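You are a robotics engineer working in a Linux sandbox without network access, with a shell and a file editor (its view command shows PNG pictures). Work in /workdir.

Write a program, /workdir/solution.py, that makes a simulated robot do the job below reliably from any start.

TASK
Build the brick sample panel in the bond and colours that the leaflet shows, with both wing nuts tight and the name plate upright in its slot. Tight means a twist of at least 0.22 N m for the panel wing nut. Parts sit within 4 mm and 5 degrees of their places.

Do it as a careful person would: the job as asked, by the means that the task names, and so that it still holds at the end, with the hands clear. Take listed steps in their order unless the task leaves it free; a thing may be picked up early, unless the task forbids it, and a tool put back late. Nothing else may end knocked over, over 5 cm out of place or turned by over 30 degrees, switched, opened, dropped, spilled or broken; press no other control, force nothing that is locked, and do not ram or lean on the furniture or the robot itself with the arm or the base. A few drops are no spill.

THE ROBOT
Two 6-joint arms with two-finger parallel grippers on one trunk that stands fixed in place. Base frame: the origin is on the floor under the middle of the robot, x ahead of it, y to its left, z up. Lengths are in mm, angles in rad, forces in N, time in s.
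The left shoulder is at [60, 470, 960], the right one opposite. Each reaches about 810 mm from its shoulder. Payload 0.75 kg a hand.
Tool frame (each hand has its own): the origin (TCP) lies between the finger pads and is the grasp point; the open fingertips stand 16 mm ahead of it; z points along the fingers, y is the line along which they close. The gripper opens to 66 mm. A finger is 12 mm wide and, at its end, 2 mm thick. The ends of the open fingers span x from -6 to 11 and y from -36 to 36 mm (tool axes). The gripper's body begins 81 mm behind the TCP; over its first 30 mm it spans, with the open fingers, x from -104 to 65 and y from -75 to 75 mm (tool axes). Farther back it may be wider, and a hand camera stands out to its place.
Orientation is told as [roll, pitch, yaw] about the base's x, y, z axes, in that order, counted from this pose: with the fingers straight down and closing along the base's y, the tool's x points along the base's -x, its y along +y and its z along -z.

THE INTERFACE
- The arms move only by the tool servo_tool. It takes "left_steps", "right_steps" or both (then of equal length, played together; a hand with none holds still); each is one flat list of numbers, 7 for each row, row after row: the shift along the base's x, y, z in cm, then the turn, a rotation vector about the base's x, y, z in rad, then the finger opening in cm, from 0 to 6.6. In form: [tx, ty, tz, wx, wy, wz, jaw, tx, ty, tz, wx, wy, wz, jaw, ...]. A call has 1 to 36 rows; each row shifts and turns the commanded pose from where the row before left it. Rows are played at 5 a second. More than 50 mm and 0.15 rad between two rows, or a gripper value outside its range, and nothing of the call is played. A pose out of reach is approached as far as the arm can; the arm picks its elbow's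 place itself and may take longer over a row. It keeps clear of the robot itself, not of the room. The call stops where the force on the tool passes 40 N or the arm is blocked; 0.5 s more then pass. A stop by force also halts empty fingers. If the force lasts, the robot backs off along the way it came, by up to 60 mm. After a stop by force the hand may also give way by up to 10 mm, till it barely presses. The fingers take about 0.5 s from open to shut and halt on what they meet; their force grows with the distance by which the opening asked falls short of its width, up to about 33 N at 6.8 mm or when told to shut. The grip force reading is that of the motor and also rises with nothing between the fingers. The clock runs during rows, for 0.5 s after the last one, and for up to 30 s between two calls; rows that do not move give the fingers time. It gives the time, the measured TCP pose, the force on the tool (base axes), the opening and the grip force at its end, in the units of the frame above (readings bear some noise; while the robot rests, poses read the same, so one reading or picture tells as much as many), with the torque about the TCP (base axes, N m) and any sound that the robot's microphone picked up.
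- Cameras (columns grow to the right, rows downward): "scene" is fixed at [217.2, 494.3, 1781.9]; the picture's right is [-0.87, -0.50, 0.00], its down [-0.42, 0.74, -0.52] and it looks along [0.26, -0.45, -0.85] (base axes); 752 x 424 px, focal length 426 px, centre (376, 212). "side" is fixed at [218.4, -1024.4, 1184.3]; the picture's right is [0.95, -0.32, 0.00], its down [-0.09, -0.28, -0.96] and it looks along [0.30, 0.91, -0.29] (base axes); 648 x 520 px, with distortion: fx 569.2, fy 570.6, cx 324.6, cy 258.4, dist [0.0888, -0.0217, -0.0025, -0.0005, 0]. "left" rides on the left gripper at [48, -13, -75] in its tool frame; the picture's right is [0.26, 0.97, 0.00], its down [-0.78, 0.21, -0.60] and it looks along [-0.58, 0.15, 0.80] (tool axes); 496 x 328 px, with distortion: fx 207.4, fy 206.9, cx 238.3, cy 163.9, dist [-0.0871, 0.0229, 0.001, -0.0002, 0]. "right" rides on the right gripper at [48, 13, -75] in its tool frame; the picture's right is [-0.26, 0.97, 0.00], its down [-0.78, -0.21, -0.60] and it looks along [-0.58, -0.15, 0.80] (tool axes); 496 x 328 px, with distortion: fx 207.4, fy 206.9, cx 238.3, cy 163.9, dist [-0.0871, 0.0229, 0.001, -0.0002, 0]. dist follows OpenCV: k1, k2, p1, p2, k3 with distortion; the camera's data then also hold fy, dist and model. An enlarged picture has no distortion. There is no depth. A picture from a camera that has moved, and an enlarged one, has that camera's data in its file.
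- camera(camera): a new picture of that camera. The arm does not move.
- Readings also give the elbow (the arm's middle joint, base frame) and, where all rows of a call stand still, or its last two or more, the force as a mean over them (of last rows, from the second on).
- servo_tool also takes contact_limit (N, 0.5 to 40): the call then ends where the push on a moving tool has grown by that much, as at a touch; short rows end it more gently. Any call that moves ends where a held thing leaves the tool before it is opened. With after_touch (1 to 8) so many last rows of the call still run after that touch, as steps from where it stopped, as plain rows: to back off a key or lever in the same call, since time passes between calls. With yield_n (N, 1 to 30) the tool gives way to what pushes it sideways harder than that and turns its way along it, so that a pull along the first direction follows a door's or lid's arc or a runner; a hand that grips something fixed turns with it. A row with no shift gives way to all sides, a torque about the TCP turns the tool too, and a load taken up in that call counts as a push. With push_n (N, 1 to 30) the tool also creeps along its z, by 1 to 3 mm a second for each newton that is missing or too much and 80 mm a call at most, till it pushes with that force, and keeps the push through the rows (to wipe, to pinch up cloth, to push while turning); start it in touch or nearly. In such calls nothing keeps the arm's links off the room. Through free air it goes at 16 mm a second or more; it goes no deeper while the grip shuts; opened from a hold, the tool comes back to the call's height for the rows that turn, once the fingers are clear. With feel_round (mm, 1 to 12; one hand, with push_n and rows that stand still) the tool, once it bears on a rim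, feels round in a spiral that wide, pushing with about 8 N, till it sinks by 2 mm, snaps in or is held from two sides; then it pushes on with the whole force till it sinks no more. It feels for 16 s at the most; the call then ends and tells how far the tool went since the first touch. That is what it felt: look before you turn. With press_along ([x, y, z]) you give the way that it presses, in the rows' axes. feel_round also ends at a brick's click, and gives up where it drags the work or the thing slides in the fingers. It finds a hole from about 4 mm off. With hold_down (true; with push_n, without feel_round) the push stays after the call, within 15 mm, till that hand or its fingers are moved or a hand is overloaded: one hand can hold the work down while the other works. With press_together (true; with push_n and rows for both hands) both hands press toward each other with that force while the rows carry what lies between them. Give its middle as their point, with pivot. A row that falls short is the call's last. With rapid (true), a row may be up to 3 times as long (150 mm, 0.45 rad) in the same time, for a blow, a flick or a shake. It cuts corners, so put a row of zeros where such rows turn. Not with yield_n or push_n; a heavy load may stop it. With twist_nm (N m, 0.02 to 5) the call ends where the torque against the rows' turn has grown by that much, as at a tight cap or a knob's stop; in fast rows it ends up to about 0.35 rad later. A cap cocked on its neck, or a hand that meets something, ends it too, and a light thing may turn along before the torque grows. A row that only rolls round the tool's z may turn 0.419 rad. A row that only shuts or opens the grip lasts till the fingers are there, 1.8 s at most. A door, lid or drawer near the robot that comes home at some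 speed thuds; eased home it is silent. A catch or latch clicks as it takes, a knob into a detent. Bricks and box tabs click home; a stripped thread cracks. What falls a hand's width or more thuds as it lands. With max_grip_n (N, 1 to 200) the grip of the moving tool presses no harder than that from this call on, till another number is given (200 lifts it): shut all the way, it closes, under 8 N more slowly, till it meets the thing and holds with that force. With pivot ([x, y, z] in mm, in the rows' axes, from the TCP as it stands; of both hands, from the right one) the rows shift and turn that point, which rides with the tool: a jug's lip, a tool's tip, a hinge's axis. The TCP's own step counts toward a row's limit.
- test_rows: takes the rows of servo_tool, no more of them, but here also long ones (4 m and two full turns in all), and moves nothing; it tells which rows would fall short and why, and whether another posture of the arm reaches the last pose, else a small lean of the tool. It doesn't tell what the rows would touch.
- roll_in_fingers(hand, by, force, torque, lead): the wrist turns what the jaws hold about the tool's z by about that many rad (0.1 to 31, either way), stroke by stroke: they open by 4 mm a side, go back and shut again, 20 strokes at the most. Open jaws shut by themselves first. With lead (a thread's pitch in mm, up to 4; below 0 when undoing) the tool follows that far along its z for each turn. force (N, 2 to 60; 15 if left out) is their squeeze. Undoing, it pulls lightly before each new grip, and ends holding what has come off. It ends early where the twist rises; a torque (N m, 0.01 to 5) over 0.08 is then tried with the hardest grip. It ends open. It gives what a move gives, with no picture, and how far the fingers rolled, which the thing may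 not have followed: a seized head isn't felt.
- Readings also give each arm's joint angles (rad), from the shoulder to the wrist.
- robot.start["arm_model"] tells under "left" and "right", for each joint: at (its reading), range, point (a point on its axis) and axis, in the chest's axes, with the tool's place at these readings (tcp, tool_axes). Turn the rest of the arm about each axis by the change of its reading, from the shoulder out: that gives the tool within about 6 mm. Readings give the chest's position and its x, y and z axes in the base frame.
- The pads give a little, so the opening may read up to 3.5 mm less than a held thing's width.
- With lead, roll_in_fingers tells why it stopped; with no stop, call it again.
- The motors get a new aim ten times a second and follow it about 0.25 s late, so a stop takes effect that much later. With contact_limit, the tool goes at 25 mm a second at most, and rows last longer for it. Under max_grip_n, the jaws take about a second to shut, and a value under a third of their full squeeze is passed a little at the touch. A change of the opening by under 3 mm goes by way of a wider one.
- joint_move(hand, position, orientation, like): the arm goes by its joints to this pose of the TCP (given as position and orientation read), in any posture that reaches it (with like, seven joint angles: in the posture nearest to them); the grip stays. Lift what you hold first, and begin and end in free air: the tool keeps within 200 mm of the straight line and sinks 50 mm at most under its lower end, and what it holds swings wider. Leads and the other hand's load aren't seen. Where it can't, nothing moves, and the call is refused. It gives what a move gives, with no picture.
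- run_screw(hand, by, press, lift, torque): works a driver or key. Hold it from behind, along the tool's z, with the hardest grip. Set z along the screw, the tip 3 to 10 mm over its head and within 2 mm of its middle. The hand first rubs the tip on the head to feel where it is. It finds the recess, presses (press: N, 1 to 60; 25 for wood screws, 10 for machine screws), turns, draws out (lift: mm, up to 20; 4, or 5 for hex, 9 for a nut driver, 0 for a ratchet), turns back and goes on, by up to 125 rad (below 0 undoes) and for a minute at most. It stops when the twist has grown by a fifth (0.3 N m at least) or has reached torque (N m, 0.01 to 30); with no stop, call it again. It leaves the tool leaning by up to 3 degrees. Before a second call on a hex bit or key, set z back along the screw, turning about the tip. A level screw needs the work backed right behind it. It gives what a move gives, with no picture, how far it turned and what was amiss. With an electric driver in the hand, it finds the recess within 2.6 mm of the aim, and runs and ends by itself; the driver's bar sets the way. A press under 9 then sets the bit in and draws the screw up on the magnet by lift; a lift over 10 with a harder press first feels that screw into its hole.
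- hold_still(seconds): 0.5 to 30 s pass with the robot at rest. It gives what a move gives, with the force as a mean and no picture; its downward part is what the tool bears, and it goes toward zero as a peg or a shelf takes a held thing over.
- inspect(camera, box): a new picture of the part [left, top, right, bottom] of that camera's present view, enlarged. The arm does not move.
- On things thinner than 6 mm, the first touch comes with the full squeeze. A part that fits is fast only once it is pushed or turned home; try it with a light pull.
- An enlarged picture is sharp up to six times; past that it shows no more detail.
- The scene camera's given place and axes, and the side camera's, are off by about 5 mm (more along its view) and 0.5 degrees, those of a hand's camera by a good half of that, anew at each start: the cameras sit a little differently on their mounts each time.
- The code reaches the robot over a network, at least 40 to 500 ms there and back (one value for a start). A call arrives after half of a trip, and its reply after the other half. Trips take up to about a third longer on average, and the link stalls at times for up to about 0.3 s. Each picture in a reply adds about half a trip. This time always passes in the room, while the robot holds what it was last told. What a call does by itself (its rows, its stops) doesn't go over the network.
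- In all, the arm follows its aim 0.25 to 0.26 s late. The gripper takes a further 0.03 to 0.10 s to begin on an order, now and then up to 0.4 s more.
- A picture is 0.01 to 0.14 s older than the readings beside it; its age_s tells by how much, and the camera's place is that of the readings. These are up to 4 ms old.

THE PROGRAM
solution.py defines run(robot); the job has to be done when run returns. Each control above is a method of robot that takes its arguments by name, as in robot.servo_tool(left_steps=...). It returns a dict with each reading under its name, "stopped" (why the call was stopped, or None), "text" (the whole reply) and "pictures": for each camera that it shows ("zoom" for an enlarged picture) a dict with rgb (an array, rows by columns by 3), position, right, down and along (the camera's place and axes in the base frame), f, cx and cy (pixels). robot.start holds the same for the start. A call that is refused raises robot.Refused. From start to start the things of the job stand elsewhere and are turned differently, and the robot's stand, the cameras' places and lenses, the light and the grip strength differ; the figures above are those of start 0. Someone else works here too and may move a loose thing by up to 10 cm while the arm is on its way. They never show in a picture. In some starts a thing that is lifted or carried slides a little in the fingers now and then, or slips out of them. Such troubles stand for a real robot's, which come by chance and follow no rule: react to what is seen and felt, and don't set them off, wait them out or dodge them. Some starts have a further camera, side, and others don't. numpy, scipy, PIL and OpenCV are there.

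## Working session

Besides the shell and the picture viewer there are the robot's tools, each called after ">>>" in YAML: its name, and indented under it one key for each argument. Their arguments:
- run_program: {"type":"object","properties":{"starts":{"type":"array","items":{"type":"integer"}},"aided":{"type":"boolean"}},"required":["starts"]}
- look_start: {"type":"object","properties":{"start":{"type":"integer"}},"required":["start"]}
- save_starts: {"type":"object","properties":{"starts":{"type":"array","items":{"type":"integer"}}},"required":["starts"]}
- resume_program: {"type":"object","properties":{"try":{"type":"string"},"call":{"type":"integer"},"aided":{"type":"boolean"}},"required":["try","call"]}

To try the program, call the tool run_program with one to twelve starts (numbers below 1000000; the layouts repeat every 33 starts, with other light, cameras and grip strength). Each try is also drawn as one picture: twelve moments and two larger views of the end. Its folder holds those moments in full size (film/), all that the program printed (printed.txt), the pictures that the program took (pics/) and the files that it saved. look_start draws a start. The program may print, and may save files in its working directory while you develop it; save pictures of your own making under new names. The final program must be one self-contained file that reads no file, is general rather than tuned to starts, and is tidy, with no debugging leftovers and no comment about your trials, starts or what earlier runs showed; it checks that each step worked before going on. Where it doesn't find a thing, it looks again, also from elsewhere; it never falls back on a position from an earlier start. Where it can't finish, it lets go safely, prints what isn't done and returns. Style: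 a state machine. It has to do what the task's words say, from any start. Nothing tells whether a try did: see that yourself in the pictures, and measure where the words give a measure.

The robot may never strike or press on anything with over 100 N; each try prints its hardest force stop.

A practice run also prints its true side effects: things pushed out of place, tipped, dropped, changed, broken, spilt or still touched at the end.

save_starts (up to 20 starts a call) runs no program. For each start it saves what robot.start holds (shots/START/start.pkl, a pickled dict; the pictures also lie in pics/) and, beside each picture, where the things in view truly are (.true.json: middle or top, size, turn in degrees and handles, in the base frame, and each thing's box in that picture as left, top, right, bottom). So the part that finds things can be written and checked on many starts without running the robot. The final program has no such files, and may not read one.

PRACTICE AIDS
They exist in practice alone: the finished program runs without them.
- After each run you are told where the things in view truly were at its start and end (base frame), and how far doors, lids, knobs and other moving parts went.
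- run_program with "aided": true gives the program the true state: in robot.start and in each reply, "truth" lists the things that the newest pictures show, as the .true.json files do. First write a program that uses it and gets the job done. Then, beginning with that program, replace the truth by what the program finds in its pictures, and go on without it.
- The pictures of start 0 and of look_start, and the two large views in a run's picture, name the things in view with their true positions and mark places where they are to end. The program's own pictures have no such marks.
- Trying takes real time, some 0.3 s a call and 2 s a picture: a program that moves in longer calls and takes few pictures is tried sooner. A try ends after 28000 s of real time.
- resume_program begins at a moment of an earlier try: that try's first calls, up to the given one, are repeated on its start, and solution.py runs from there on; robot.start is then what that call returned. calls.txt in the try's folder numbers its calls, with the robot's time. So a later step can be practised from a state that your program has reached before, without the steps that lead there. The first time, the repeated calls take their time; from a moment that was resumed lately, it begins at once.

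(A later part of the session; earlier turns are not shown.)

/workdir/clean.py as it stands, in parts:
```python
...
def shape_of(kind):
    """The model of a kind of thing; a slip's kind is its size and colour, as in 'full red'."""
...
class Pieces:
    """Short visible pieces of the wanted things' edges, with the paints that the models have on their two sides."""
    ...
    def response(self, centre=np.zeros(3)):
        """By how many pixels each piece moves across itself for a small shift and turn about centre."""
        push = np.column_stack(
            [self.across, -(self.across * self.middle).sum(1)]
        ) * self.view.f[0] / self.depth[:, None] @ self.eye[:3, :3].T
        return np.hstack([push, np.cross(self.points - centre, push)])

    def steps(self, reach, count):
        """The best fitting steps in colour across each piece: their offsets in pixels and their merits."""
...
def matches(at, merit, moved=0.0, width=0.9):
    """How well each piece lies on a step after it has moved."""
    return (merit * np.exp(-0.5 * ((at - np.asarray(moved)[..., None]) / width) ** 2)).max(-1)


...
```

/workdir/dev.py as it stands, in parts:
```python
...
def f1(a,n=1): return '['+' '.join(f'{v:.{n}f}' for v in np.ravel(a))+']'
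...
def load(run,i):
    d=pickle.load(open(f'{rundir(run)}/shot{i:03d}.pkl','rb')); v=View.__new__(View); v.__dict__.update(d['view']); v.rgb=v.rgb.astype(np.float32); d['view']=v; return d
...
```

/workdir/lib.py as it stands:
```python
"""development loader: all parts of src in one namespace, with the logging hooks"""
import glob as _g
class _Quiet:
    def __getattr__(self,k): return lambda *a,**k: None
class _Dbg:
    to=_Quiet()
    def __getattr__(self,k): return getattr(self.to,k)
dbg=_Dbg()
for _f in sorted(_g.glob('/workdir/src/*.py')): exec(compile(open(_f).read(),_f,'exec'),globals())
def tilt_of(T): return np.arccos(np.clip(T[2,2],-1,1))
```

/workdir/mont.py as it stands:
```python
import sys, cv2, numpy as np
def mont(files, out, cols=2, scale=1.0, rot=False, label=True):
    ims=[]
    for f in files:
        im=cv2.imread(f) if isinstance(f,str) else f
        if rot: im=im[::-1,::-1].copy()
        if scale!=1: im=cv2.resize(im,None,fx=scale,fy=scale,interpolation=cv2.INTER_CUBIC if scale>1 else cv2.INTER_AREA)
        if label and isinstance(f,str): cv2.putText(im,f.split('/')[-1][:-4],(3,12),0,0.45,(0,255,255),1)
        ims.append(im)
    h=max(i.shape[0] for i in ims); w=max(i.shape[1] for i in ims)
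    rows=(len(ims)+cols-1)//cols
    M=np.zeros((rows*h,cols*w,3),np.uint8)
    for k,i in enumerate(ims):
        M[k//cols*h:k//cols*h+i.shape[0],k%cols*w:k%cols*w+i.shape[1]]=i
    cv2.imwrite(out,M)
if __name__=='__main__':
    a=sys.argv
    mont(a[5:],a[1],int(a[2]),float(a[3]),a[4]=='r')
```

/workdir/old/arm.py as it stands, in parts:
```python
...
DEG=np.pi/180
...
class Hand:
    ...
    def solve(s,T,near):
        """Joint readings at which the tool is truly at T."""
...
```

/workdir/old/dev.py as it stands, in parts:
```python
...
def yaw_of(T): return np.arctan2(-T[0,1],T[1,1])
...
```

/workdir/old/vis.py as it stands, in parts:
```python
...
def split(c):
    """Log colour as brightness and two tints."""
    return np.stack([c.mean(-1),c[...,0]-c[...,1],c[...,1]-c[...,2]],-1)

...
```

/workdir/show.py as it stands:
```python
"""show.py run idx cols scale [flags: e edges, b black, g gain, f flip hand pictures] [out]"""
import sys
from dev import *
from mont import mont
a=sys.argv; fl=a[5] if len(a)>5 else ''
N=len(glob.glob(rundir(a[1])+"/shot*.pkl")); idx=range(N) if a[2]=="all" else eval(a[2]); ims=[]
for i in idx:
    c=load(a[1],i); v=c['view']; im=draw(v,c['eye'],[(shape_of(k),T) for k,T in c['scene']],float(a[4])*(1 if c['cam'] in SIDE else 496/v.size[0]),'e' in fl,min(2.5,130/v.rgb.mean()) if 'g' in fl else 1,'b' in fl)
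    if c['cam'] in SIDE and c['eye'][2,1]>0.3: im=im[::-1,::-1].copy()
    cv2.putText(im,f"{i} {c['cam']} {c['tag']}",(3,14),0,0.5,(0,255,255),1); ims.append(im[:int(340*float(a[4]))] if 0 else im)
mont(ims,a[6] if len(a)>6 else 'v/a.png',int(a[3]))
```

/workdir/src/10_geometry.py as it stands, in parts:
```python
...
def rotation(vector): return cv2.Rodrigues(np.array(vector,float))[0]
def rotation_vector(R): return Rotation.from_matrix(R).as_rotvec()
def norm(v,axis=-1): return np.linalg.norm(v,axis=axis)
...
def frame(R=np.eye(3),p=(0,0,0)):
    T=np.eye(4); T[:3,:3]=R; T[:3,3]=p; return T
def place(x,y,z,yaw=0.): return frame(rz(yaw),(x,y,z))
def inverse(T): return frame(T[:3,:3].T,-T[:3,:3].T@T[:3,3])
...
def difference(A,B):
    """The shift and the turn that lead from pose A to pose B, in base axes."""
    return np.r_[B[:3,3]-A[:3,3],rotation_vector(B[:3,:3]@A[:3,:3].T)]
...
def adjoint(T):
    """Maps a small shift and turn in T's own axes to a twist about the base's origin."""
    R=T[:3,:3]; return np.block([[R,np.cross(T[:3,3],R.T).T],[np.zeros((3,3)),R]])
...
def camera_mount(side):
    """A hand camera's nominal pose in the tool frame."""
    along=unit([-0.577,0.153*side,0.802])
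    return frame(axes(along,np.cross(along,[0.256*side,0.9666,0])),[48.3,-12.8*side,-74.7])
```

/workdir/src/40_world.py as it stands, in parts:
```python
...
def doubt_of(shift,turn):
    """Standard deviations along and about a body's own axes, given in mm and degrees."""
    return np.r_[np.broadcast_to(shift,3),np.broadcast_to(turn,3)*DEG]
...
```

```bash
cd /workdir; python3 show.py 054_start26 "[19,23,25,26,27,28,29,30,31]" 3 1.3 e; cat rr.py; python3 rr.py 054_start26 0 1000 0.3 | tail -22
```

```text
from dev import *
import sys
rec=pickle.load(open(rundir(sys.argv[1])+'/rec.pkl','rb')); lo,hi=int(sys.argv[2]),int(sys.argv[3])
for i,r in enumerate(rec):
    if lo<=i<hi and r['load']>float(sys.argv[4]):
        s=SIDE[r['h']]; T=chain(s,r['q'])[0]; G=chain(s,r['goal'])[0]
        print(i,r['h'][0],'T' if r['touch'] else '-',r['n'],f1(T[:3,3],0),'q',f1(r['q'],2),'asked',f1((r['goal']-r['start'])*1000,0),'short',f1((r['goal']-r['q'])*1000,0),'aim-q',f1((r['aim']-r['q'])*1000,0),'miss',f1(T[:3,3]-G[:3,3]),'F',f1(r['F'],0),f"sh {gravity(s,r['q'],r['load'])[1]:.1f}")
39 r T 2 [603 -117 808] q [0.59 1.03 0.77 -0.05 1.00 2.08] asked [-6 -12 29 -5 -3 7] short [-6 -10 28 -5 -3 7] aim-q [-12 -65 15 -9 -4 12] miss [1.8 6.6 3.2] F [12 10 -7] sh 12.5
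40 r T 2 [602 -118 808] q [0.59 1.02 0.79 -0.05 0.99 2.09] asked [-4 -16 39 -6 -9 9] short [-4 -7 23 -6 0 5] aim-q [-11 -61 10 -10 -1 10] miss [2.1 6.0 3.9] F [14 11 -7] sh 12.5
50 r - 1 [606 -117 818] q [0.59 1.03 0.72 -0.08 1.04 2.10] asked [-14 45 -137 41 138 -48] short [-2 -13 20 3 -10 -4] aim-q [-7 -22 -16 5 -4 -5] miss [0.6 1.2 -2.0] F [-9 -4 -4] sh 12.6
51 r T 7 [602 -118 809] q [0.60 1.00 0.82 -0.08 0.96 2.10] asked [-4 -41 119 -2 -85 13] short [-6 -10 25 -5 -3 11] aim-q [-7 -66 17 -9 -11 14] miss [1.1 6.5 2.5] F [13 10 -6] sh 12.4
52 r T 2 [600 -117 811] q [0.60 0.99 0.85 -0.08 0.94 2.10] asked [-5 -15 35 -6 -8 12] short [-7 3 2 -5 18 10] aim-q [-13 -53 -6 -9 10 14] miss [0.6 7.0 4.0] F [13 11 -7] sh 12.4
53 r T 3 [599 -118 813] q [0.60 0.98 0.85 -0.09 0.95 2.11] asked [-6 -2 12 -6 13 12] short [-7 5 7 0 4 7] aim-q [-12 -51 -1 -3 7 11] miss [0.4 5.6 6.1] F [10 8 -7] sh 12.4
54 r T 2 [600 -118 826] q [0.60 0.98 0.81 -0.08 1.01 2.12] asked [-4 -3 -33 0 51 8] short [-4 -5 17 -2 -10 3] aim-q [-9 -48 -20 -4 -2 7] miss [0.2 3.2 2.6] F [-2 -1 -6] sh 12.4
55 r - 1 [605 -118 824] q [0.59 1.01 0.75 -0.08 1.03 2.11] asked [-10 25 -40 1 18 -5] short [-5 -3 11 -4 -5 2] aim-q [-10 -16 -21 -1 -1 1] miss [-0.8 3.7 1.4] F [-9 -4 -4] sh 12.5
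56 r - 1 [605 -118 824] q [0.59 1.01 0.75 -0.08 1.03 2.11] asked [-5 -3 11 -4 -5 2] short [-5 -3 11 -3 -5 2] aim-q [-11 -25 -2 -7 -1 6] miss [-0.7 3.6 1.4] F [3 3 -4] sh 12.5
57 r T 7 [604 -118 810] q [0.60 1.02 0.77 -0.09 1.00 2.11] asked [-4 10 35 -15 -31 11] short [-8 -6 18 -1 1 9] aim-q [-10 -64 14 -6 -7 14] miss [0.4 6.4 2.4] F [8 7 -6] sh 12.5
58 r T 2 [604 -117 811] q [0.60 1.02 0.78 -0.09 0.99 2.10] asked [-7 -12 29 -2 -5 11] short [-7 -6 18 -3 5 16] aim-q [-14 -64 14 -8 -3 20] miss [1.4 6.6 3.0] F [12 11 -6] sh 12.5
59 r T 2 [602 -118 810] q [0.60 1.01 0.80 -0.09 0.98 2.11] asked [-5 -11 29 -3 0 18] short [-6 -3 12 -3 4 11] aim-q [-14 -61 8 -9 1 15] miss [0.2 5.8 2.3] F [12 10 -8] sh 12.5
60 r T 2 [600 -118 811] q [0.60 1.00 0.81 -0.09 0.98 2.12] asked [-5 -9 22 -4 -1 12] short [-7 0 8 -4 4 7] aim-q [-15 -57 5 -9 5 12] miss [-0.4 6.1 3.4] F [13 12 -7] sh 12.4
61 r T 3 [601 -117 826] q [0.60 1.00 0.76 -0.09 1.04 2.12] asked [-3 -11 -24 -4 48 9] short [-3 -13 32 -6 -18 5] aim-q [-10 -49 -20 -10 3 9] miss [0.8 3.9 1.8] F [-2 1 -7] sh 12.5
62 r - 1 [605 -117 824] q [0.60 1.02 0.73 -0.09 1.05 2.12] asked [-8 13 -20 -3 7 -2] short [-5 -2 4 -3 1 -0] aim-q [-13 -16 -24 -9 3 -1] miss [-1.3 3.8 0.4] F [-9 -5 -3] sh 12.5
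63 r - 1 [605 -117 824] q [0.60 1.02 0.73 -0.09 1.05 2.11] asked [-5 -2 4 -3 1 -0] short [-5 -4 9 -3 -2 9] aim-q [-14 -28 -16 -9 3 10] miss [-1.0 4.0 0.7] F [-4 -1 -4] sh 12.5
64 r T 2 [602 -117 832] q [0.60 1.02 0.69 -0.09 1.11 2.11] asked [0 -34 40 -3 3 10] short [-3 -38 80 -5 -57 8] aim-q [-12 -32 -19 -7 2 9] miss [1.6 3.8 0.4] F [-4 -1 -5] sh 12.5
65 r - 5 [577 -130 817] q [0.62 0.97 0.83 -0.13 1.11 2.18] asked [29 -194 250 -117 -180 80] short [11 -141 105 -75 -176 14] aim-q [-4 -36 -15 -4 1 -3] miss [-20.5 -11.5 -64.4] F [0 1 -5] sh 12.2
67 r - 6 [565 -105 823] q [0.68 0.97 0.82 -0.21 1.11 2.27] asked [11 -141 105 -75 -176 14] short [-53 -139 114 -0 -176 -77] aim-q [-3 -37 -13 -8 -3 2] miss [-32.5 12.6 -57.9] F [0 0 -5] sh 12.2
69 r - 6 [557 -95 830] q [0.72 0.96 0.81 -0.25 1.13 2.29] asked [-53 -139 114 -0 -176 -77] short [-86 -134 123 40 -195 -96] aim-q [-1 -36 -15 -4 -3 2] miss [-40.3 23.3 -51.0] F [-2 -2 -5] sh 12.2
70 r - 13 [549 -143 812] q [0.65 0.95 0.89 -0.20 1.22 2.22] asked [-505 -685 1244 412 -329 -696] short [-441 -669 1172 368 -418 -626] aim-q [-0 -35 -13 -5 4 2] miss [143.9 227.9 -12.7] F [3 2 -5] sh 11.8
72 r - 10 [534 -175 811] q [0.61 0.86 1.05 -0.17 1.19 2.05] asked [-241 -1335 1200 196 -65 -1301] short [-202 -1248 1033 167 -37 -1137] aim-q [-0 -36 -11 -1 0 2] miss [201.4 177.1 -218.8] F [-1 -1 -5] sh 11.3
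```

View /workdir/v/a.png

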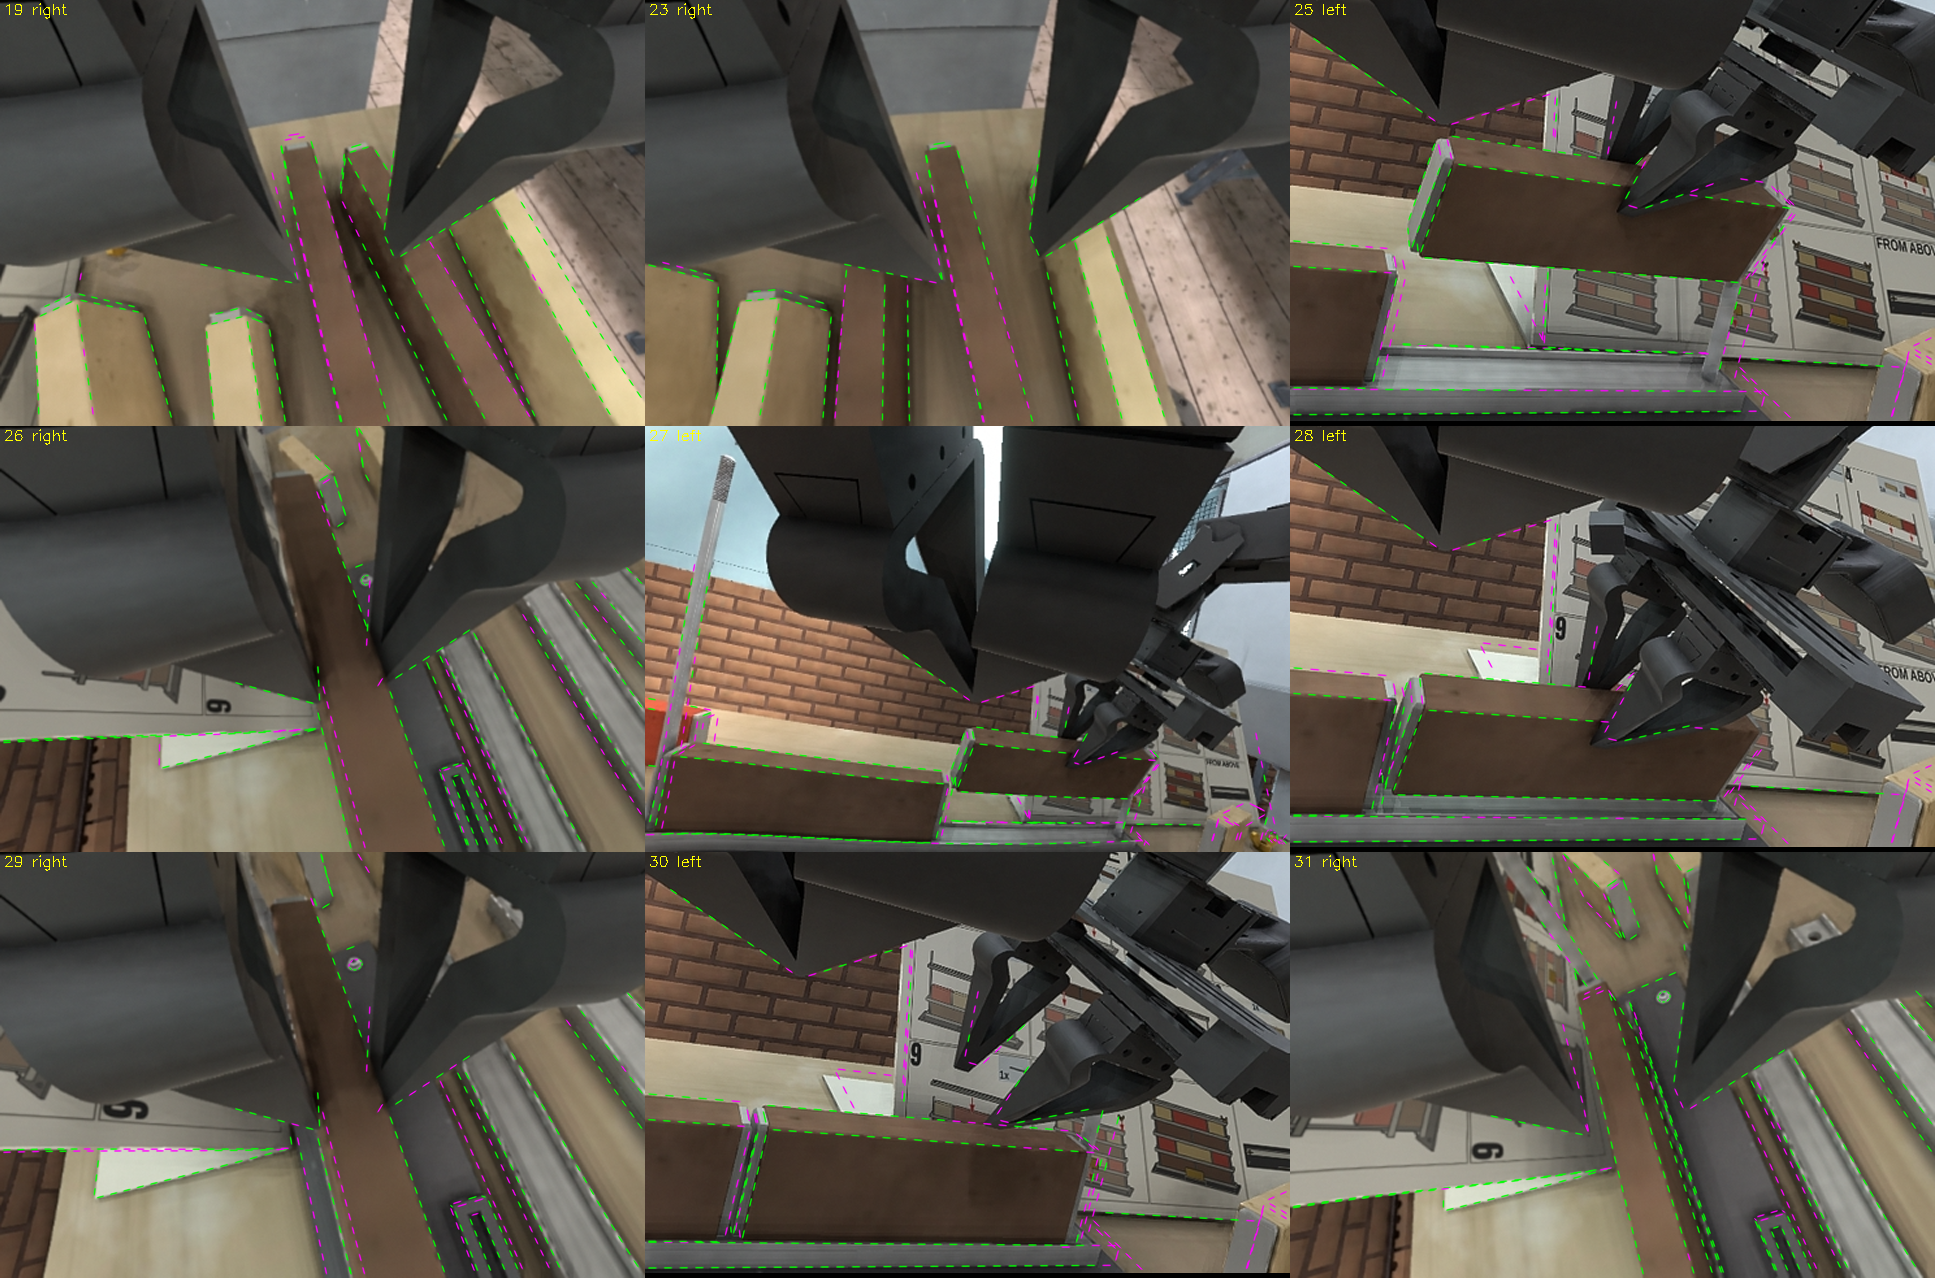

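```bash
cd /workdir; python3 show.py 054_start26 "[4,5,6,9,10,13,14,17,18]" 3 1.3 e
```

```text
(no output)
```

View /workdir/v/a.png

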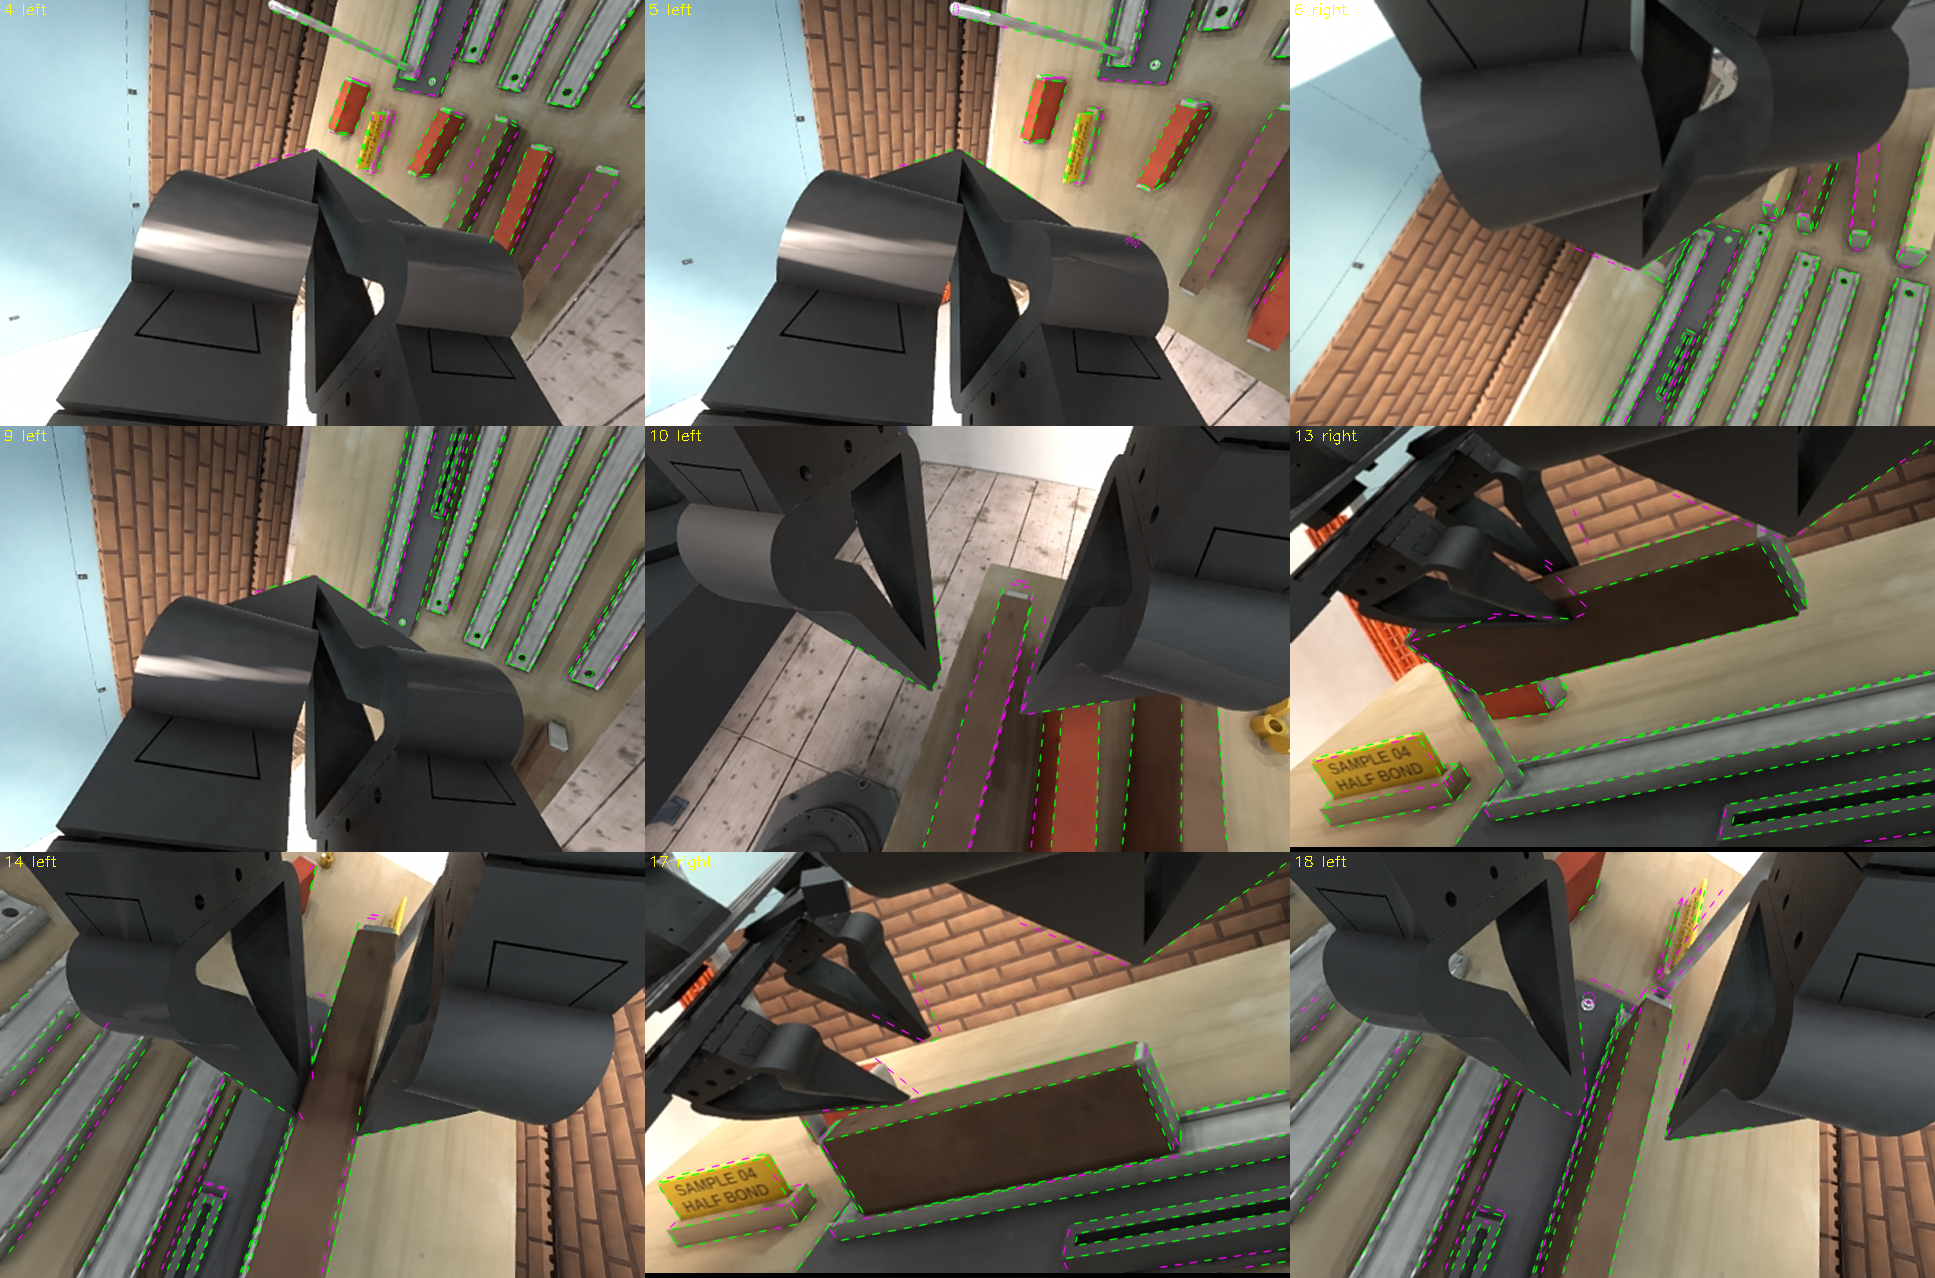

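```bash
cd /workdir; ls runs/054_start26 | grep -v shot; ls runs/054_start26/pics | head -8; ls runs/054_start26/pics | wc -l; head -c 1500 runs/054_start26/calls.txt; echo; cat runs/054_start26/pics/$(ls runs/054_start26/pics | grep json | head -1); python3 - <<'E'
from dev import *
for run in ('050','051','052','053','054_start24','054_start25','054_start26','054_start27'):
    for i in (0,1):
        c=load(run,i); h=c['cam']; r=c['r']; T=frame(Rotation.from_euler('xyz',r[h+'_orientation']).as_matrix()@DOWN,r[h+'_position'])
        L=inverse(T)@c['view'].told; d=difference(camera_mount(SIDE[h]),L); print(run,h,f1(d[:3]),f1(d[3:]/DEG,2),c['view'].f,c['view'].centre,c['view'].distortion)
E
```

```text
calls.txt
film
film.png
log.txt
pics
printed.txt
rec.pkl
solution.py
state0045.pkl
000_left.json
000_left.png
000_right.json
000_right.png
000_scene.json
000_scene.png
000_side.json
000_side.png
88
1 0.9 s joint_move
2 1.8 s joint_move
3 6.0 s servo_tool
4 10.1 s servo_tool
5 10.2 s inspect
6 10.3 s inspect
7 10.5 s inspect
8 10.6 s inspect
9 45.7 s servo_tool
10 45.8 s camera
11 51.6 s servo_tool
12 51.6 s camera
13 63.5 s servo_tool
14 63.6 s camera
15 77.3 s servo_tool
16 77.4 s camera
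17 84.4 s servo_tool
18 84.5 s camera
19 95.7 s servo_tool
20 95.8 s camera
21 104.7 s servo_tool
22 104.8 s camera
23 105.3 s inspect
24 106.7 s servo_tool
25 106.8 s camera
26 108.5 s servo_tool
27 109.4 s servo_tool
28 111.0 s servo_tool
29 114.5 s servo_tool
30 118.5 s servo_tool
31 119.6 s hold_still
32 120.7 s hold_still
33 120.8 s inspect
34 121.2 s camera
35 122.5 s servo_tool
36 123.5 s servo_tool
37 125.2 s servo_tool
38 125.2 s inspect
39 125.6 s camera
40 128.1 s servo_tool
41 129.9 s servo_tool
42 131.7 s servo_tool
43 133.1 s servo_tool
44 133.2 s inspect
45 133.7 s camera
46 139.4 s servo_tool
47 139.5 s camera
48 141.2 s servo_tool
49 141.2 s camera
50 142.9 s servo_tool
51 143.9 s servo_tool
52 144.9 s servo_tool
53 146.6 s servo_tool
54 147.6 s servo_tool
55 153.3 s servo_tool
56 158.8 s servo_tool
57 158.9 s inspect
58 159.0 s inspect
59 159.2 s inspect
60 159.4 s inspect
61 182.9 s servo_tool
62 183.0 s camera
63 184.7 s servo_tool
64 184.8 s camera
65 186.3 s servo_tool
66 187.3 s servo_tool
67 188.9 s servo_tool
68 192.7 s servo_tool
69 196.4 s servo_tool
70 197.5 s hold_still
71 197.6 s inspect
72 198.0 s camera
73 199.4 s servo_tool
74 200.4 s servo_tool
75 202.
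{"position": [219.8, 95.2, 1157.5], "right": [-0.2508, 0.9678, 0.0167], "down": [0.7832, 0.1927, 0.5913], "along": [0.5691, 0.1615, -0.8063], "f": 207.4, "cx": 238.3, "cy": 163.9, "fy": 206.9, "dist": [-0.0871, 0.0229, 0.001, -0.0002, 0], "model": "radial", "age_s": 0.045}050 left [0.5 0.5 0.3] [-0.06 0.14 -0.01] [207.4 206.9] [237.8 163.4] [-0.09  0.02  0.   -0.    0.  ]
050 right [-0.4 -1.4 -0.9] [-0.04 0.05 -0.05] [207.4 206.9] [237.8 163.4] [-0.09  0.02  0.   -0.    0.  ]
051 left [0.7 -0.2 0.4] [0.06 0.07 0.07] [207.4 206.9] [237.8 163.4] [-0.09  0.02  0.   -0.    0.  ]
051 right [-1.1 -0.5 -0.2] [0.02 0.11 0.11] [207.4 206.9] [237.8 163.4] [-0.09  0.02  0.   -0.    0.  ]
052 left [-0.6 1.1 0.4] [0.11 0.03 0.01] [207.4 206.9] [237.8 163.4] [-0.09  0.02  0.   -0.    0.  ]
052 right [1.2 -0.8 -0.5] [0.04 0.07 0.05] [207.4 206.9] [237.8 163.4] [-0.09  0.02  0.   -0.    0.  ]
053 left [0.6 -0.6 0.2] [-0.02 0.15 0.01] [207.4 206.9] [237.8 163.4] [-0.09  0.02  0.   -0.    0.  ]
053 right [-1.1 0.2 -0.6] [-0.02 0.14 0.07] [207.4 206.9] [237.8 163.4] [-0.09  0.02  0.   -0.    0.  ]
054_start24 left [0.2 0.8 0.7] [-0.03 0.10 0.00] [207.4 206.9] [237.8 163.4] [-0.09  0.02  0.   -0.    0.  ]
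054_start24 right [0.3 -0.8 -0.3] [-0.09 0.05 0.02] [207.4 206.9] [237.8 163.4] [-0.09  0.02  0.   -0.    0.  ]
054_start25 left [-1.3 -0.1 0.5] [0.01 0.07 0.04] [207.4 206.9] [237.8 163.4] [-0.09  0.02  0.   -0.    0.  ]
054_start25 right [0.8 0.3 -0.4] [-0.08 0.00 0.06] [207.4 206.9] [237.8 163.4] [-0.09  0.02  0.   -0.    0.  ]
054_start26 left [0.1 -0.8 0.3] [-0.02 0.00 0.13] [207.4 206.9] [237.8 163.4] [-0.09  0.02  0.   -0.    0.  ]
054_start26 right [-0.2 0.9 -0.4] [-0.11 0.13 0.04] [207.4 206.9] [237.8 163.4] [-0.09  0.02  0.   -0.    0.  ]
054_start27 left [-0.2 -0.9 0.2] [0.02 0.06 0.03] [207.4 206.9] [237.8 163.4] [-0.09  0.02  0.   -0.    0.  ]
054_start27 right [-0.5 1.0 -0.6] [-0.11 0.15 -0.02] [207.4 206.9] [237.8 163.4] [-0.09  0.02  0.   -0.    0.  ]
```

```bash
cd /workdir; cat > truths.py <<'E'
T={}
T['054_start26']=[('full',340,368,-89),('full',420,-370,-83),('rail',345,-19,-89),('half',527,297,-98),('full',355,-363,-90),('half',714,281,-98),('rail',410,-10,-90),('full',451,344,-90),('full',472,-378,-91),('rail',464,-18,-91),('half',525,-335,-90),('full',392,363,-84),('half',596,-361,-75),('rail',534,-46,-90),('nut',607,-468,-98),('base',620,-10,-90),('holder',640,325,-90),('plate',640,325,-90)]
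E
cat > t20.py <<'E'
from dev import *
from truths import T as TR
run='054_start26'
def true_scene(c):
    out=[]; base=[P for k,P in c['scene'] if k=='base'][0]; G=place(620,-10,740)@inverse(base)
    for k,P in c['scene']:
        if k in('limb','gripper','platform') or k.startswith('finger'): continue
        P=G@P; t=min([t for t in TR[run] if t[0]==k.split()[0]],key=lambda t:norm(P[:2,3]-t[1:3]),default=None)
        if t and norm(P[:2,3]-t[1:3])<15 and P[2,3]<748:
            if k!='nut': P=place(t[1],t[2],745 if k=='plate' else 740,(t[3]+90)*DEG)
            out.append((k,P,1))
        elif k=='full brown' and norm(P[:3,3]-[620,93,754])<4 and tilt_of(P)<0.03: out.append((k,place(620,93,754),1))
        else: out.append((k,P,0))
    return out,G
def freefit(view,eye,scene,wanted,sig=np.r_[6,6,6,0.025,0.025,0.025],rel=None):
    for widths,reach,starts in (([2.5,2.5,2,2,1.6,1.3,1],30,60),([2,1.5,1.2,1,0.8],6,1),([1.2,0.9,0.7,0.7],6,1)):
        p=Pieces(view,eye,scene(eye),wanted); J=-p.response()@adjoint(eye)*sig; at,m=p.steps(reach,8 if reach>6 else 3)
        x,info=fit(J,at,m,p.weight,np.zeros(6),widths,starts); d=x*sig; eye=eye@frame(rotation(d[3:]),d[:3]); q=np.average(matches(at,m,J@x),weights=p.weight)
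    return eye,q,info/np.outer(sig,sig)
if __name__=='__main__':
  res=[]
  for i in range(4,38):
    c=load(run,i)
    if c['cam']=='scene': continue
    S,G=true_scene(c); eye0=G@c['eye']; wanted=[j for j,s in enumerate(S) if s[2]]
    own=[(shape_of(k),G@P) for k,P in c['scene'] if k.startswith('finger') or k=='gripper']
    scene=lambda eye:[(shape_of(k),P) for k,P,_ in S]+[(s,(eye@inverse(eye0)@P) if norm(P[:3,3]-eye0[:3,3])<150 else P) for s,P in own]
    p=Pieces(c['view'],eye0,scene(eye0),wanted); q0=np.average(matches(*p.steps(4,3)),weights=p.weight)
    eye,q,info=freefit(c['view'],eye0,scene,wanted); d=difference(eye0,eye)
    print(i,c['cam'],f'q {q0:.2f}->{q:.2f}',f1(d[:3]),f1(d[3:]/DEG,2),'gauge',f1(G[:3,3]+G[:3,:3]@[620,-10,740]-[620,-10,740]),f'{yaw_of(G)/DEG:.2f}')
    res.append((i,c['cam'],eye,info,q,c['r'],c['load']))
  pickle.dump(res,open('/tmp/res26.pkl','wb'))
E
OMP_NUM_THREADS=1 python3 t20.py
```

```text
4 left q 0.49->0.52 [-7.2 4.4 -4.5] [-0.50 -1.02 -0.26] gauge [0.1 -9.4 0.1] -0.21
5 left q 0.49->0.52 [-5.4 1.2 -3.1] [-0.16 -0.78 0.07] gauge [-0.6 -8.3 0.1] -0.12
6 right q 0.49->0.53 [-0.5 1.0 -1.2] [-0.08 -0.15 0.03] gauge [0.0 -8.3 0.1] -0.06
7 right q 0.44->0.47 [-2.4 -0.5 -3.6] [-0.08 -0.49 0.19] gauge [-0.1 -7.5 0.1] -0.10
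8 right q 0.47->0.49 [-0.5 2.0 -1.5] [-0.23 -0.21 -0.02] gauge [0.2 -7.3 0.1] -0.08
9 left q 0.57->0.60 [-2.8 1.4 -2.6] [-0.02 -0.34 0.33] gauge [-0.3 -7.2 0.0] -0.02
10 left q 0.24->0.58 [-5.0 7.4 0.5] [1.07 -1.08 0.89] gauge [-1.0 -6.5 0.0] 0.04
12 left q 0.26->0.54 [-4.3 6.7 0.5] [1.61 -0.91 0.71] gauge [-0.8 -7.0 0.1] 0.06
13 right q 0.59->0.60 [1.6 0.0 -4.4] [0.35 -0.39 0.25] gauge [-0.3 -6.0 0.1] 0.12
14 left q 0.40->0.42 [-2.0 6.1 1.1] [-0.00 -0.50 0.23] gauge [-1.4 -4.2 0.1] 0.17
15 right q 0.61->0.63 [2.7 -3.5 -6.4] [0.72 -0.53 0.66] gauge [-1.5 -4.0 0.1] 0.21
16 left q 0.41->0.48 [0.8 4.2 0.1] [0.59 0.30 0.13] gauge [-1.7 -3.5 0.1] 0.23
17 right q 0.57->0.59 [1.1 -0.8 -0.1] [0.18 0.17 0.08] gauge [-1.8 -3.1 0.1] 0.29
18 left q 0.38->0.48 [-3.6 3.0 2.0] [0.34 -1.10 0.24] gauge [-1.9 -2.7 0.1] 0.33
19 right q 0.24->0.35 [-1.1 0.4 -1.0] [0.08 -0.25 -0.23] gauge [-1.4 -1.6 0.1] 0.35
20 right q 0.25->0.36 [-0.9 0.1 -1.1] [0.09 -0.25 -0.22] gauge [-1.6 -1.6 0.1] 0.33
23 right q 0.25->0.33 [-0.2 -0.5 -0.9] [0.24 -0.08 -0.09] gauge [-1.5 -1.5 0.1] 0.34
24 right q 0.21->0.30 [-0.7 0.2 -1.0] [0.22 -0.25 -0.32] gauge [-1.5 -1.5 0.1] 0.33
25 left q 0.37->0.58 [-6.7 2.9 -0.4] [-0.95 -0.89 -0.86] gauge [-1.4 -0.9 0.0] 0.27
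26 right q 0.35->0.39 [0.3 -0.0 -1.5] [0.11 0.16 0.07] gauge [-1.7 -1.4 0.1] 0.24
27 left q 0.42->0.62 [-3.8 3.6 1.0] [-1.09 -0.38 -1.04] gauge [-1.6 -1.6 0.1] 0.26
28 left q 0.43->0.64 [-7.7 2.9 -1.5] [-0.90 -1.29 -0.89] gauge [-1.6 -1.6 0.1] 0.25
29 right q 0.26->0.46 [-0.1 2.4 -2.6] [-0.41 0.15 0.14] gauge [-1.8 -1.8 0.2] 0.23
30 left q 0.50->0.68 [-7.0 3.6 -1.6] [-0.91 -1.19 -0.91] gauge [-1.9 -1.9 0.2] 0.23
31 right q 0.39->0.44 [-0.7 0.7 -0.5] [-0.03 -0.27 0.10] gauge [-1.7 -1.7 0.3] 0.26
32 left q 0.41->0.60 [-8.5 2.8 -1.6] [-0.89 -1.37 -0.82] gauge [-1.7 -1.7 0.3] 0.26
33 right q 0.32->0.46 [0.0 2.7 -1.1] [-0.65 -0.00 0.23] gauge [-1.7 -1.6 0.3] 0.26
34 left q 0.42->0.60 [-8.2 3.2 -1.8] [-0.97 -1.37 -0.92] gauge [-1.7 -1.6 0.3] 0.26
35 right q 0.34->0.46 [-0.1 2.1 -1.1] [-0.41 -0.05 0.16] gauge [-1.7 -1.6 0.3] 0.26
36 left q 0.40->0.62 [-9.6 2.5 -1.5] [-0.90 -1.49 -0.76] gauge [-1.7 -1.6 0.3] 0.26
37 right q 0.36->0.46 [0.1 2.1 -0.8] [-0.42 0.00 0.13] gauge [-1.7 -1.6 0.3] 0.26
```

```bash
cd /workdir; cat > t21.py <<'E'
from dev import *
from scipy.optimize import least_squares
res=pickle.load(open('/tmp/res26.pkl','rb'))
w=pickle.load(open('runs/054_start26/state0045.pkl','rb'))
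for name in SIDE:
    h=w.hands[name]; R=[r for r in res if r[1]==name]; sig=np.r_[doubt_of(1,0.08),ARM_DOUBT,doubt_of(2.7,0.28)]
    idx=np.r_[np.arange(len(w.mean))[h.stand.slot],np.arange(len(w.mean))[h.slot][:14],np.arange(len(w.mean))[h.camera.slot]]
    keep=w.mean.copy(); print(name,'filter',f1(keep[idx]/sig)); print('  sd',f1(np.sqrt(np.diag(w.cov))[idx]/sig,2))
    def errs(x):
        w.mean=keep*0; w.mean[idx]=x*sig; out=[]
        for i,_,eye,info,q,r,load in R:
            w.readings=r; h.load=load[name]; h.known=None; D=inverse(eye)@h.camera.pose; out.append(np.r_[D[:3,3],rotation_vector(D[:3,:3])])
        return out
    def f(x):
        o=[x]
        for e,r in zip(errs(x),R):
            C=np.linalg.inv(r[3])+np.diag(doubt_of(1,0.2)**2); o.append(np.linalg.solve(np.linalg.cholesky(C),e))
        return np.concatenate(o)
    x=least_squares(f,np.zeros(len(sig)),loss='soft_l1').x; print(name,'batch ',f1(x)); print('deg',f1((x*sig)[6:20]/DEG,2),'mount',f1((x*sig)[20:23]),f1((x*sig)[23:]/DEG,2))
    for e,r in zip(errs(x),R): print('  ',r[0],f1(e[:3]),f1(e[3:]/DEG,2),'sd',f1(np.sqrt(np.diag(np.linalg.inv(r[3])))*np.repeat([1,57.3],3),2))
    w.mean=keep
E
OMP_NUM_THREADS=1 python3 t21.py
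```

```text
left filter [-0.3 -0.1 -0.3 0.0 0.3 0.0 -0.4 -0.3 -0.5 0.7 -0.5 -0.4 1.3 -0.7 -0.3 -0.7 0.1 -0.2 0.8 0.9 0.1 1.4 -0.5 2.6 0.5 0.1]
  sd [0.98 0.92 0.85 0.96 0.98 1.00 0.20 0.31 0.31 0.12 0.20 0.11 0.57 0.81 0.98 0.85 1.00 0.55 0.76 0.92 0.13 0.11 0.16 0.65 0.65 0.47]
left batch  [-5.5 0.5 0.1 0.3 -0.4 0.0 -0.5 -0.6 1.0 0.7 -1.7 -0.3 0.6 -0.0 -0.1 -0.3 0.0 -0.5 0.3 0.2 -0.2 1.4 -1.5 -0.3 0.1 0.1]
deg [-0.58 -0.40 0.91 1.79 -2.71 -1.05 0.02 -0.00 -0.03 -0.11 0.01 -0.13 0.08 0.06] mount [-0.4 3.7 -4.2] [-0.09 0.02 0.03]
   4 [-0.8 -0.6 0.2] [-0.30 0.18 -0.03] sd [2.35 1.88 1.02 0.24 0.25 0.20]
   5 [2.1 1.8 -0.3] [0.08 -0.11 -0.01] sd [1.76 1.42 0.95 0.18 0.22 0.20]
   9 [2.3 2.5 -1.7] [0.24 -0.48 -0.17] sd [2.77 3.07 2.19 0.35 0.43 0.26]
   10 [-0.8 -1.3 -0.8] [-0.29 -0.04 0.16] sd [0.87 2.19 1.25 0.63 0.30 0.30]
   12 [-0.0 0.2 -0.0] [0.04 0.10 0.32] sd [0.54 1.80 1.06 0.53 0.25 0.24]
   14 [0.6 -2.2 -0.1] [-0.42 -0.06 -0.15] sd [1.22 1.80 1.49 0.40 0.42 0.29]
   16 [2.1 0.7 -0.7] [0.35 -0.51 -0.61] sd [0.67 1.20 0.63 0.33 0.26 0.29]
   18 [-1.5 -0.7 0.0] [-0.06 0.49 0.11] sd [0.62 0.93 0.73 0.24 0.20 0.10]
   25 [0.4 0.7 1.4] [0.18 -0.11 -0.26] sd [1.23 1.14 1.27 0.24 0.18 0.16]
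   27 [-0.1 -1.4 -1.0] [-0.29 -0.02 0.15] sd [1.14 1.07 0.65 0.23 0.12 0.13]
   28 [0.7 1.3 2.2] [0.54 -0.01 -0.21] sd [1.51 1.68 2.46 0.50 0.18 0.26]
   30 [0.5 1.1 2.0] [0.41 -0.00 -0.18] sd [1.33 1.50 1.95 0.41 0.18 0.22]
   32 [1.5 1.7 3.3] [0.57 -0.15 -0.35] sd [1.55 1.71 2.48 0.51 0.19 0.27]
   34 [1.0 1.7 3.0] [0.58 -0.06 -0.29] sd [1.51 1.66 2.39 0.49 0.18 0.26]
   36 [2.4 1.1 4.3] [0.77 -0.21 -0.34] sd [1.54 1.66 2.38 0.49 0.19 0.25]
right filter [0.1 0.1 0.2 0.5 0.3 -0.0 -0.5 -0.6 0.1 0.9 -0.5 0.7 -0.4 -0.0 0.2 -0.3 -0.0 1.0 0.1 -0.5 0.7 -0.1 2.2 2.1 0.3 -0.1]
  sd [0.99 0.92 0.94 0.97 0.99 1.00 0.18 0.45 0.48 0.09 0.17 0.10 0.88 0.99 0.99 0.90 1.00 0.74 0.59 0.91 0.14 0.10 0.20 0.56 0.74 0.52]
right batch  [0.4 -1.3 0.1 0.5 0.6 -0.0 -0.4 -1.2 1.0 1.0 -0.6 0.6 0.1 0.9 0.2 0.2 -0.0 0.3 -0.4 -0.1 0.7 0.2 2.7 0.1 0.4 0.3]
deg [-0.44 -0.86 0.90 2.46 -1.02 2.23 0.00 0.07 0.06 0.07 -0.00 0.07 -0.10 -0.01] mount [1.8 0.4 7.3] [0.03 0.10 0.07]
   6 [-0.3 1.0 0.7] [0.12 0.02 -0.03] sd [2.45 2.70 1.63 0.31 0.30 0.22]
   7 [2.4 -0.1 -0.9] [0.16 -0.13 0.16] sd [3.30 3.53 2.72 0.57 0.42 0.39]
   8 [-0.2 0.6 0.6] [0.06 0.12 0.23] sd [2.03 2.62 1.43 0.38 0.27 0.12]
   13 [1.4 3.2 -1.9] [0.27 -0.51 -0.32] sd [1.40 2.24 1.22 0.27 0.25 0.11]
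   15 [5.2 3.8 -3.1] [0.18 -0.90 -0.53] sd [1.94 2.88 1.36 0.37 0.37 0.16]
   17 [0.4 -1.2 -0.8] [-0.50 -0.04 -0.28] sd [0.92 1.04 0.81 0.22 0.15 0.11]
   19 [-0.2 0.2 0.0] [-0.02 -0.02 -0.05] sd [0.40 0.76 0.39 0.30 0.12 0.12]
   20 [-0.1 -0.5 -0.5] [-0.07 -0.09 -0.04] sd [0.30 0.58 0.26 0.27 0.12 0.11]
   23 [-0.6 -1.0 -0.5] [-0.22 0.07 0.14] sd [0.58 1.16 0.63 0.45 0.18 0.17]
   24 [0.0 -0.0 -0.2] [-0.31 0.01 -0.12] sd [0.42 0.75 0.39 0.34 0.15 0.15]
   26 [-1.6 -1.3 -0.7] [-0.16 0.29 -0.01] sd [0.92 1.91 1.26 0.38 0.31 0.24]
   29 [0.7 1.5 0.1] [0.26 0.02 0.20] sd [0.72 1.07 0.66 0.30 0.26 0.20]
   31 [-0.2 -1.2 0.3] [-0.05 0.04 -0.05] sd [0.70 0.99 0.73 0.23 0.23 0.11]
   33 [-0.1 1.4 1.4] [0.39 -0.13 0.32] sd [0.74 1.09 0.67 0.31 0.27 0.20]
   35 [0.3 1.2 -0.0] [0.27 -0.07 0.25] sd [0.77 1.15 0.72 0.31 0.28 0.19]
   37 [-0.3 1.0 -0.1] [0.33 -0.03 0.19] sd [0.76 1.14 0.71 0.30 0.27 0.19]
```

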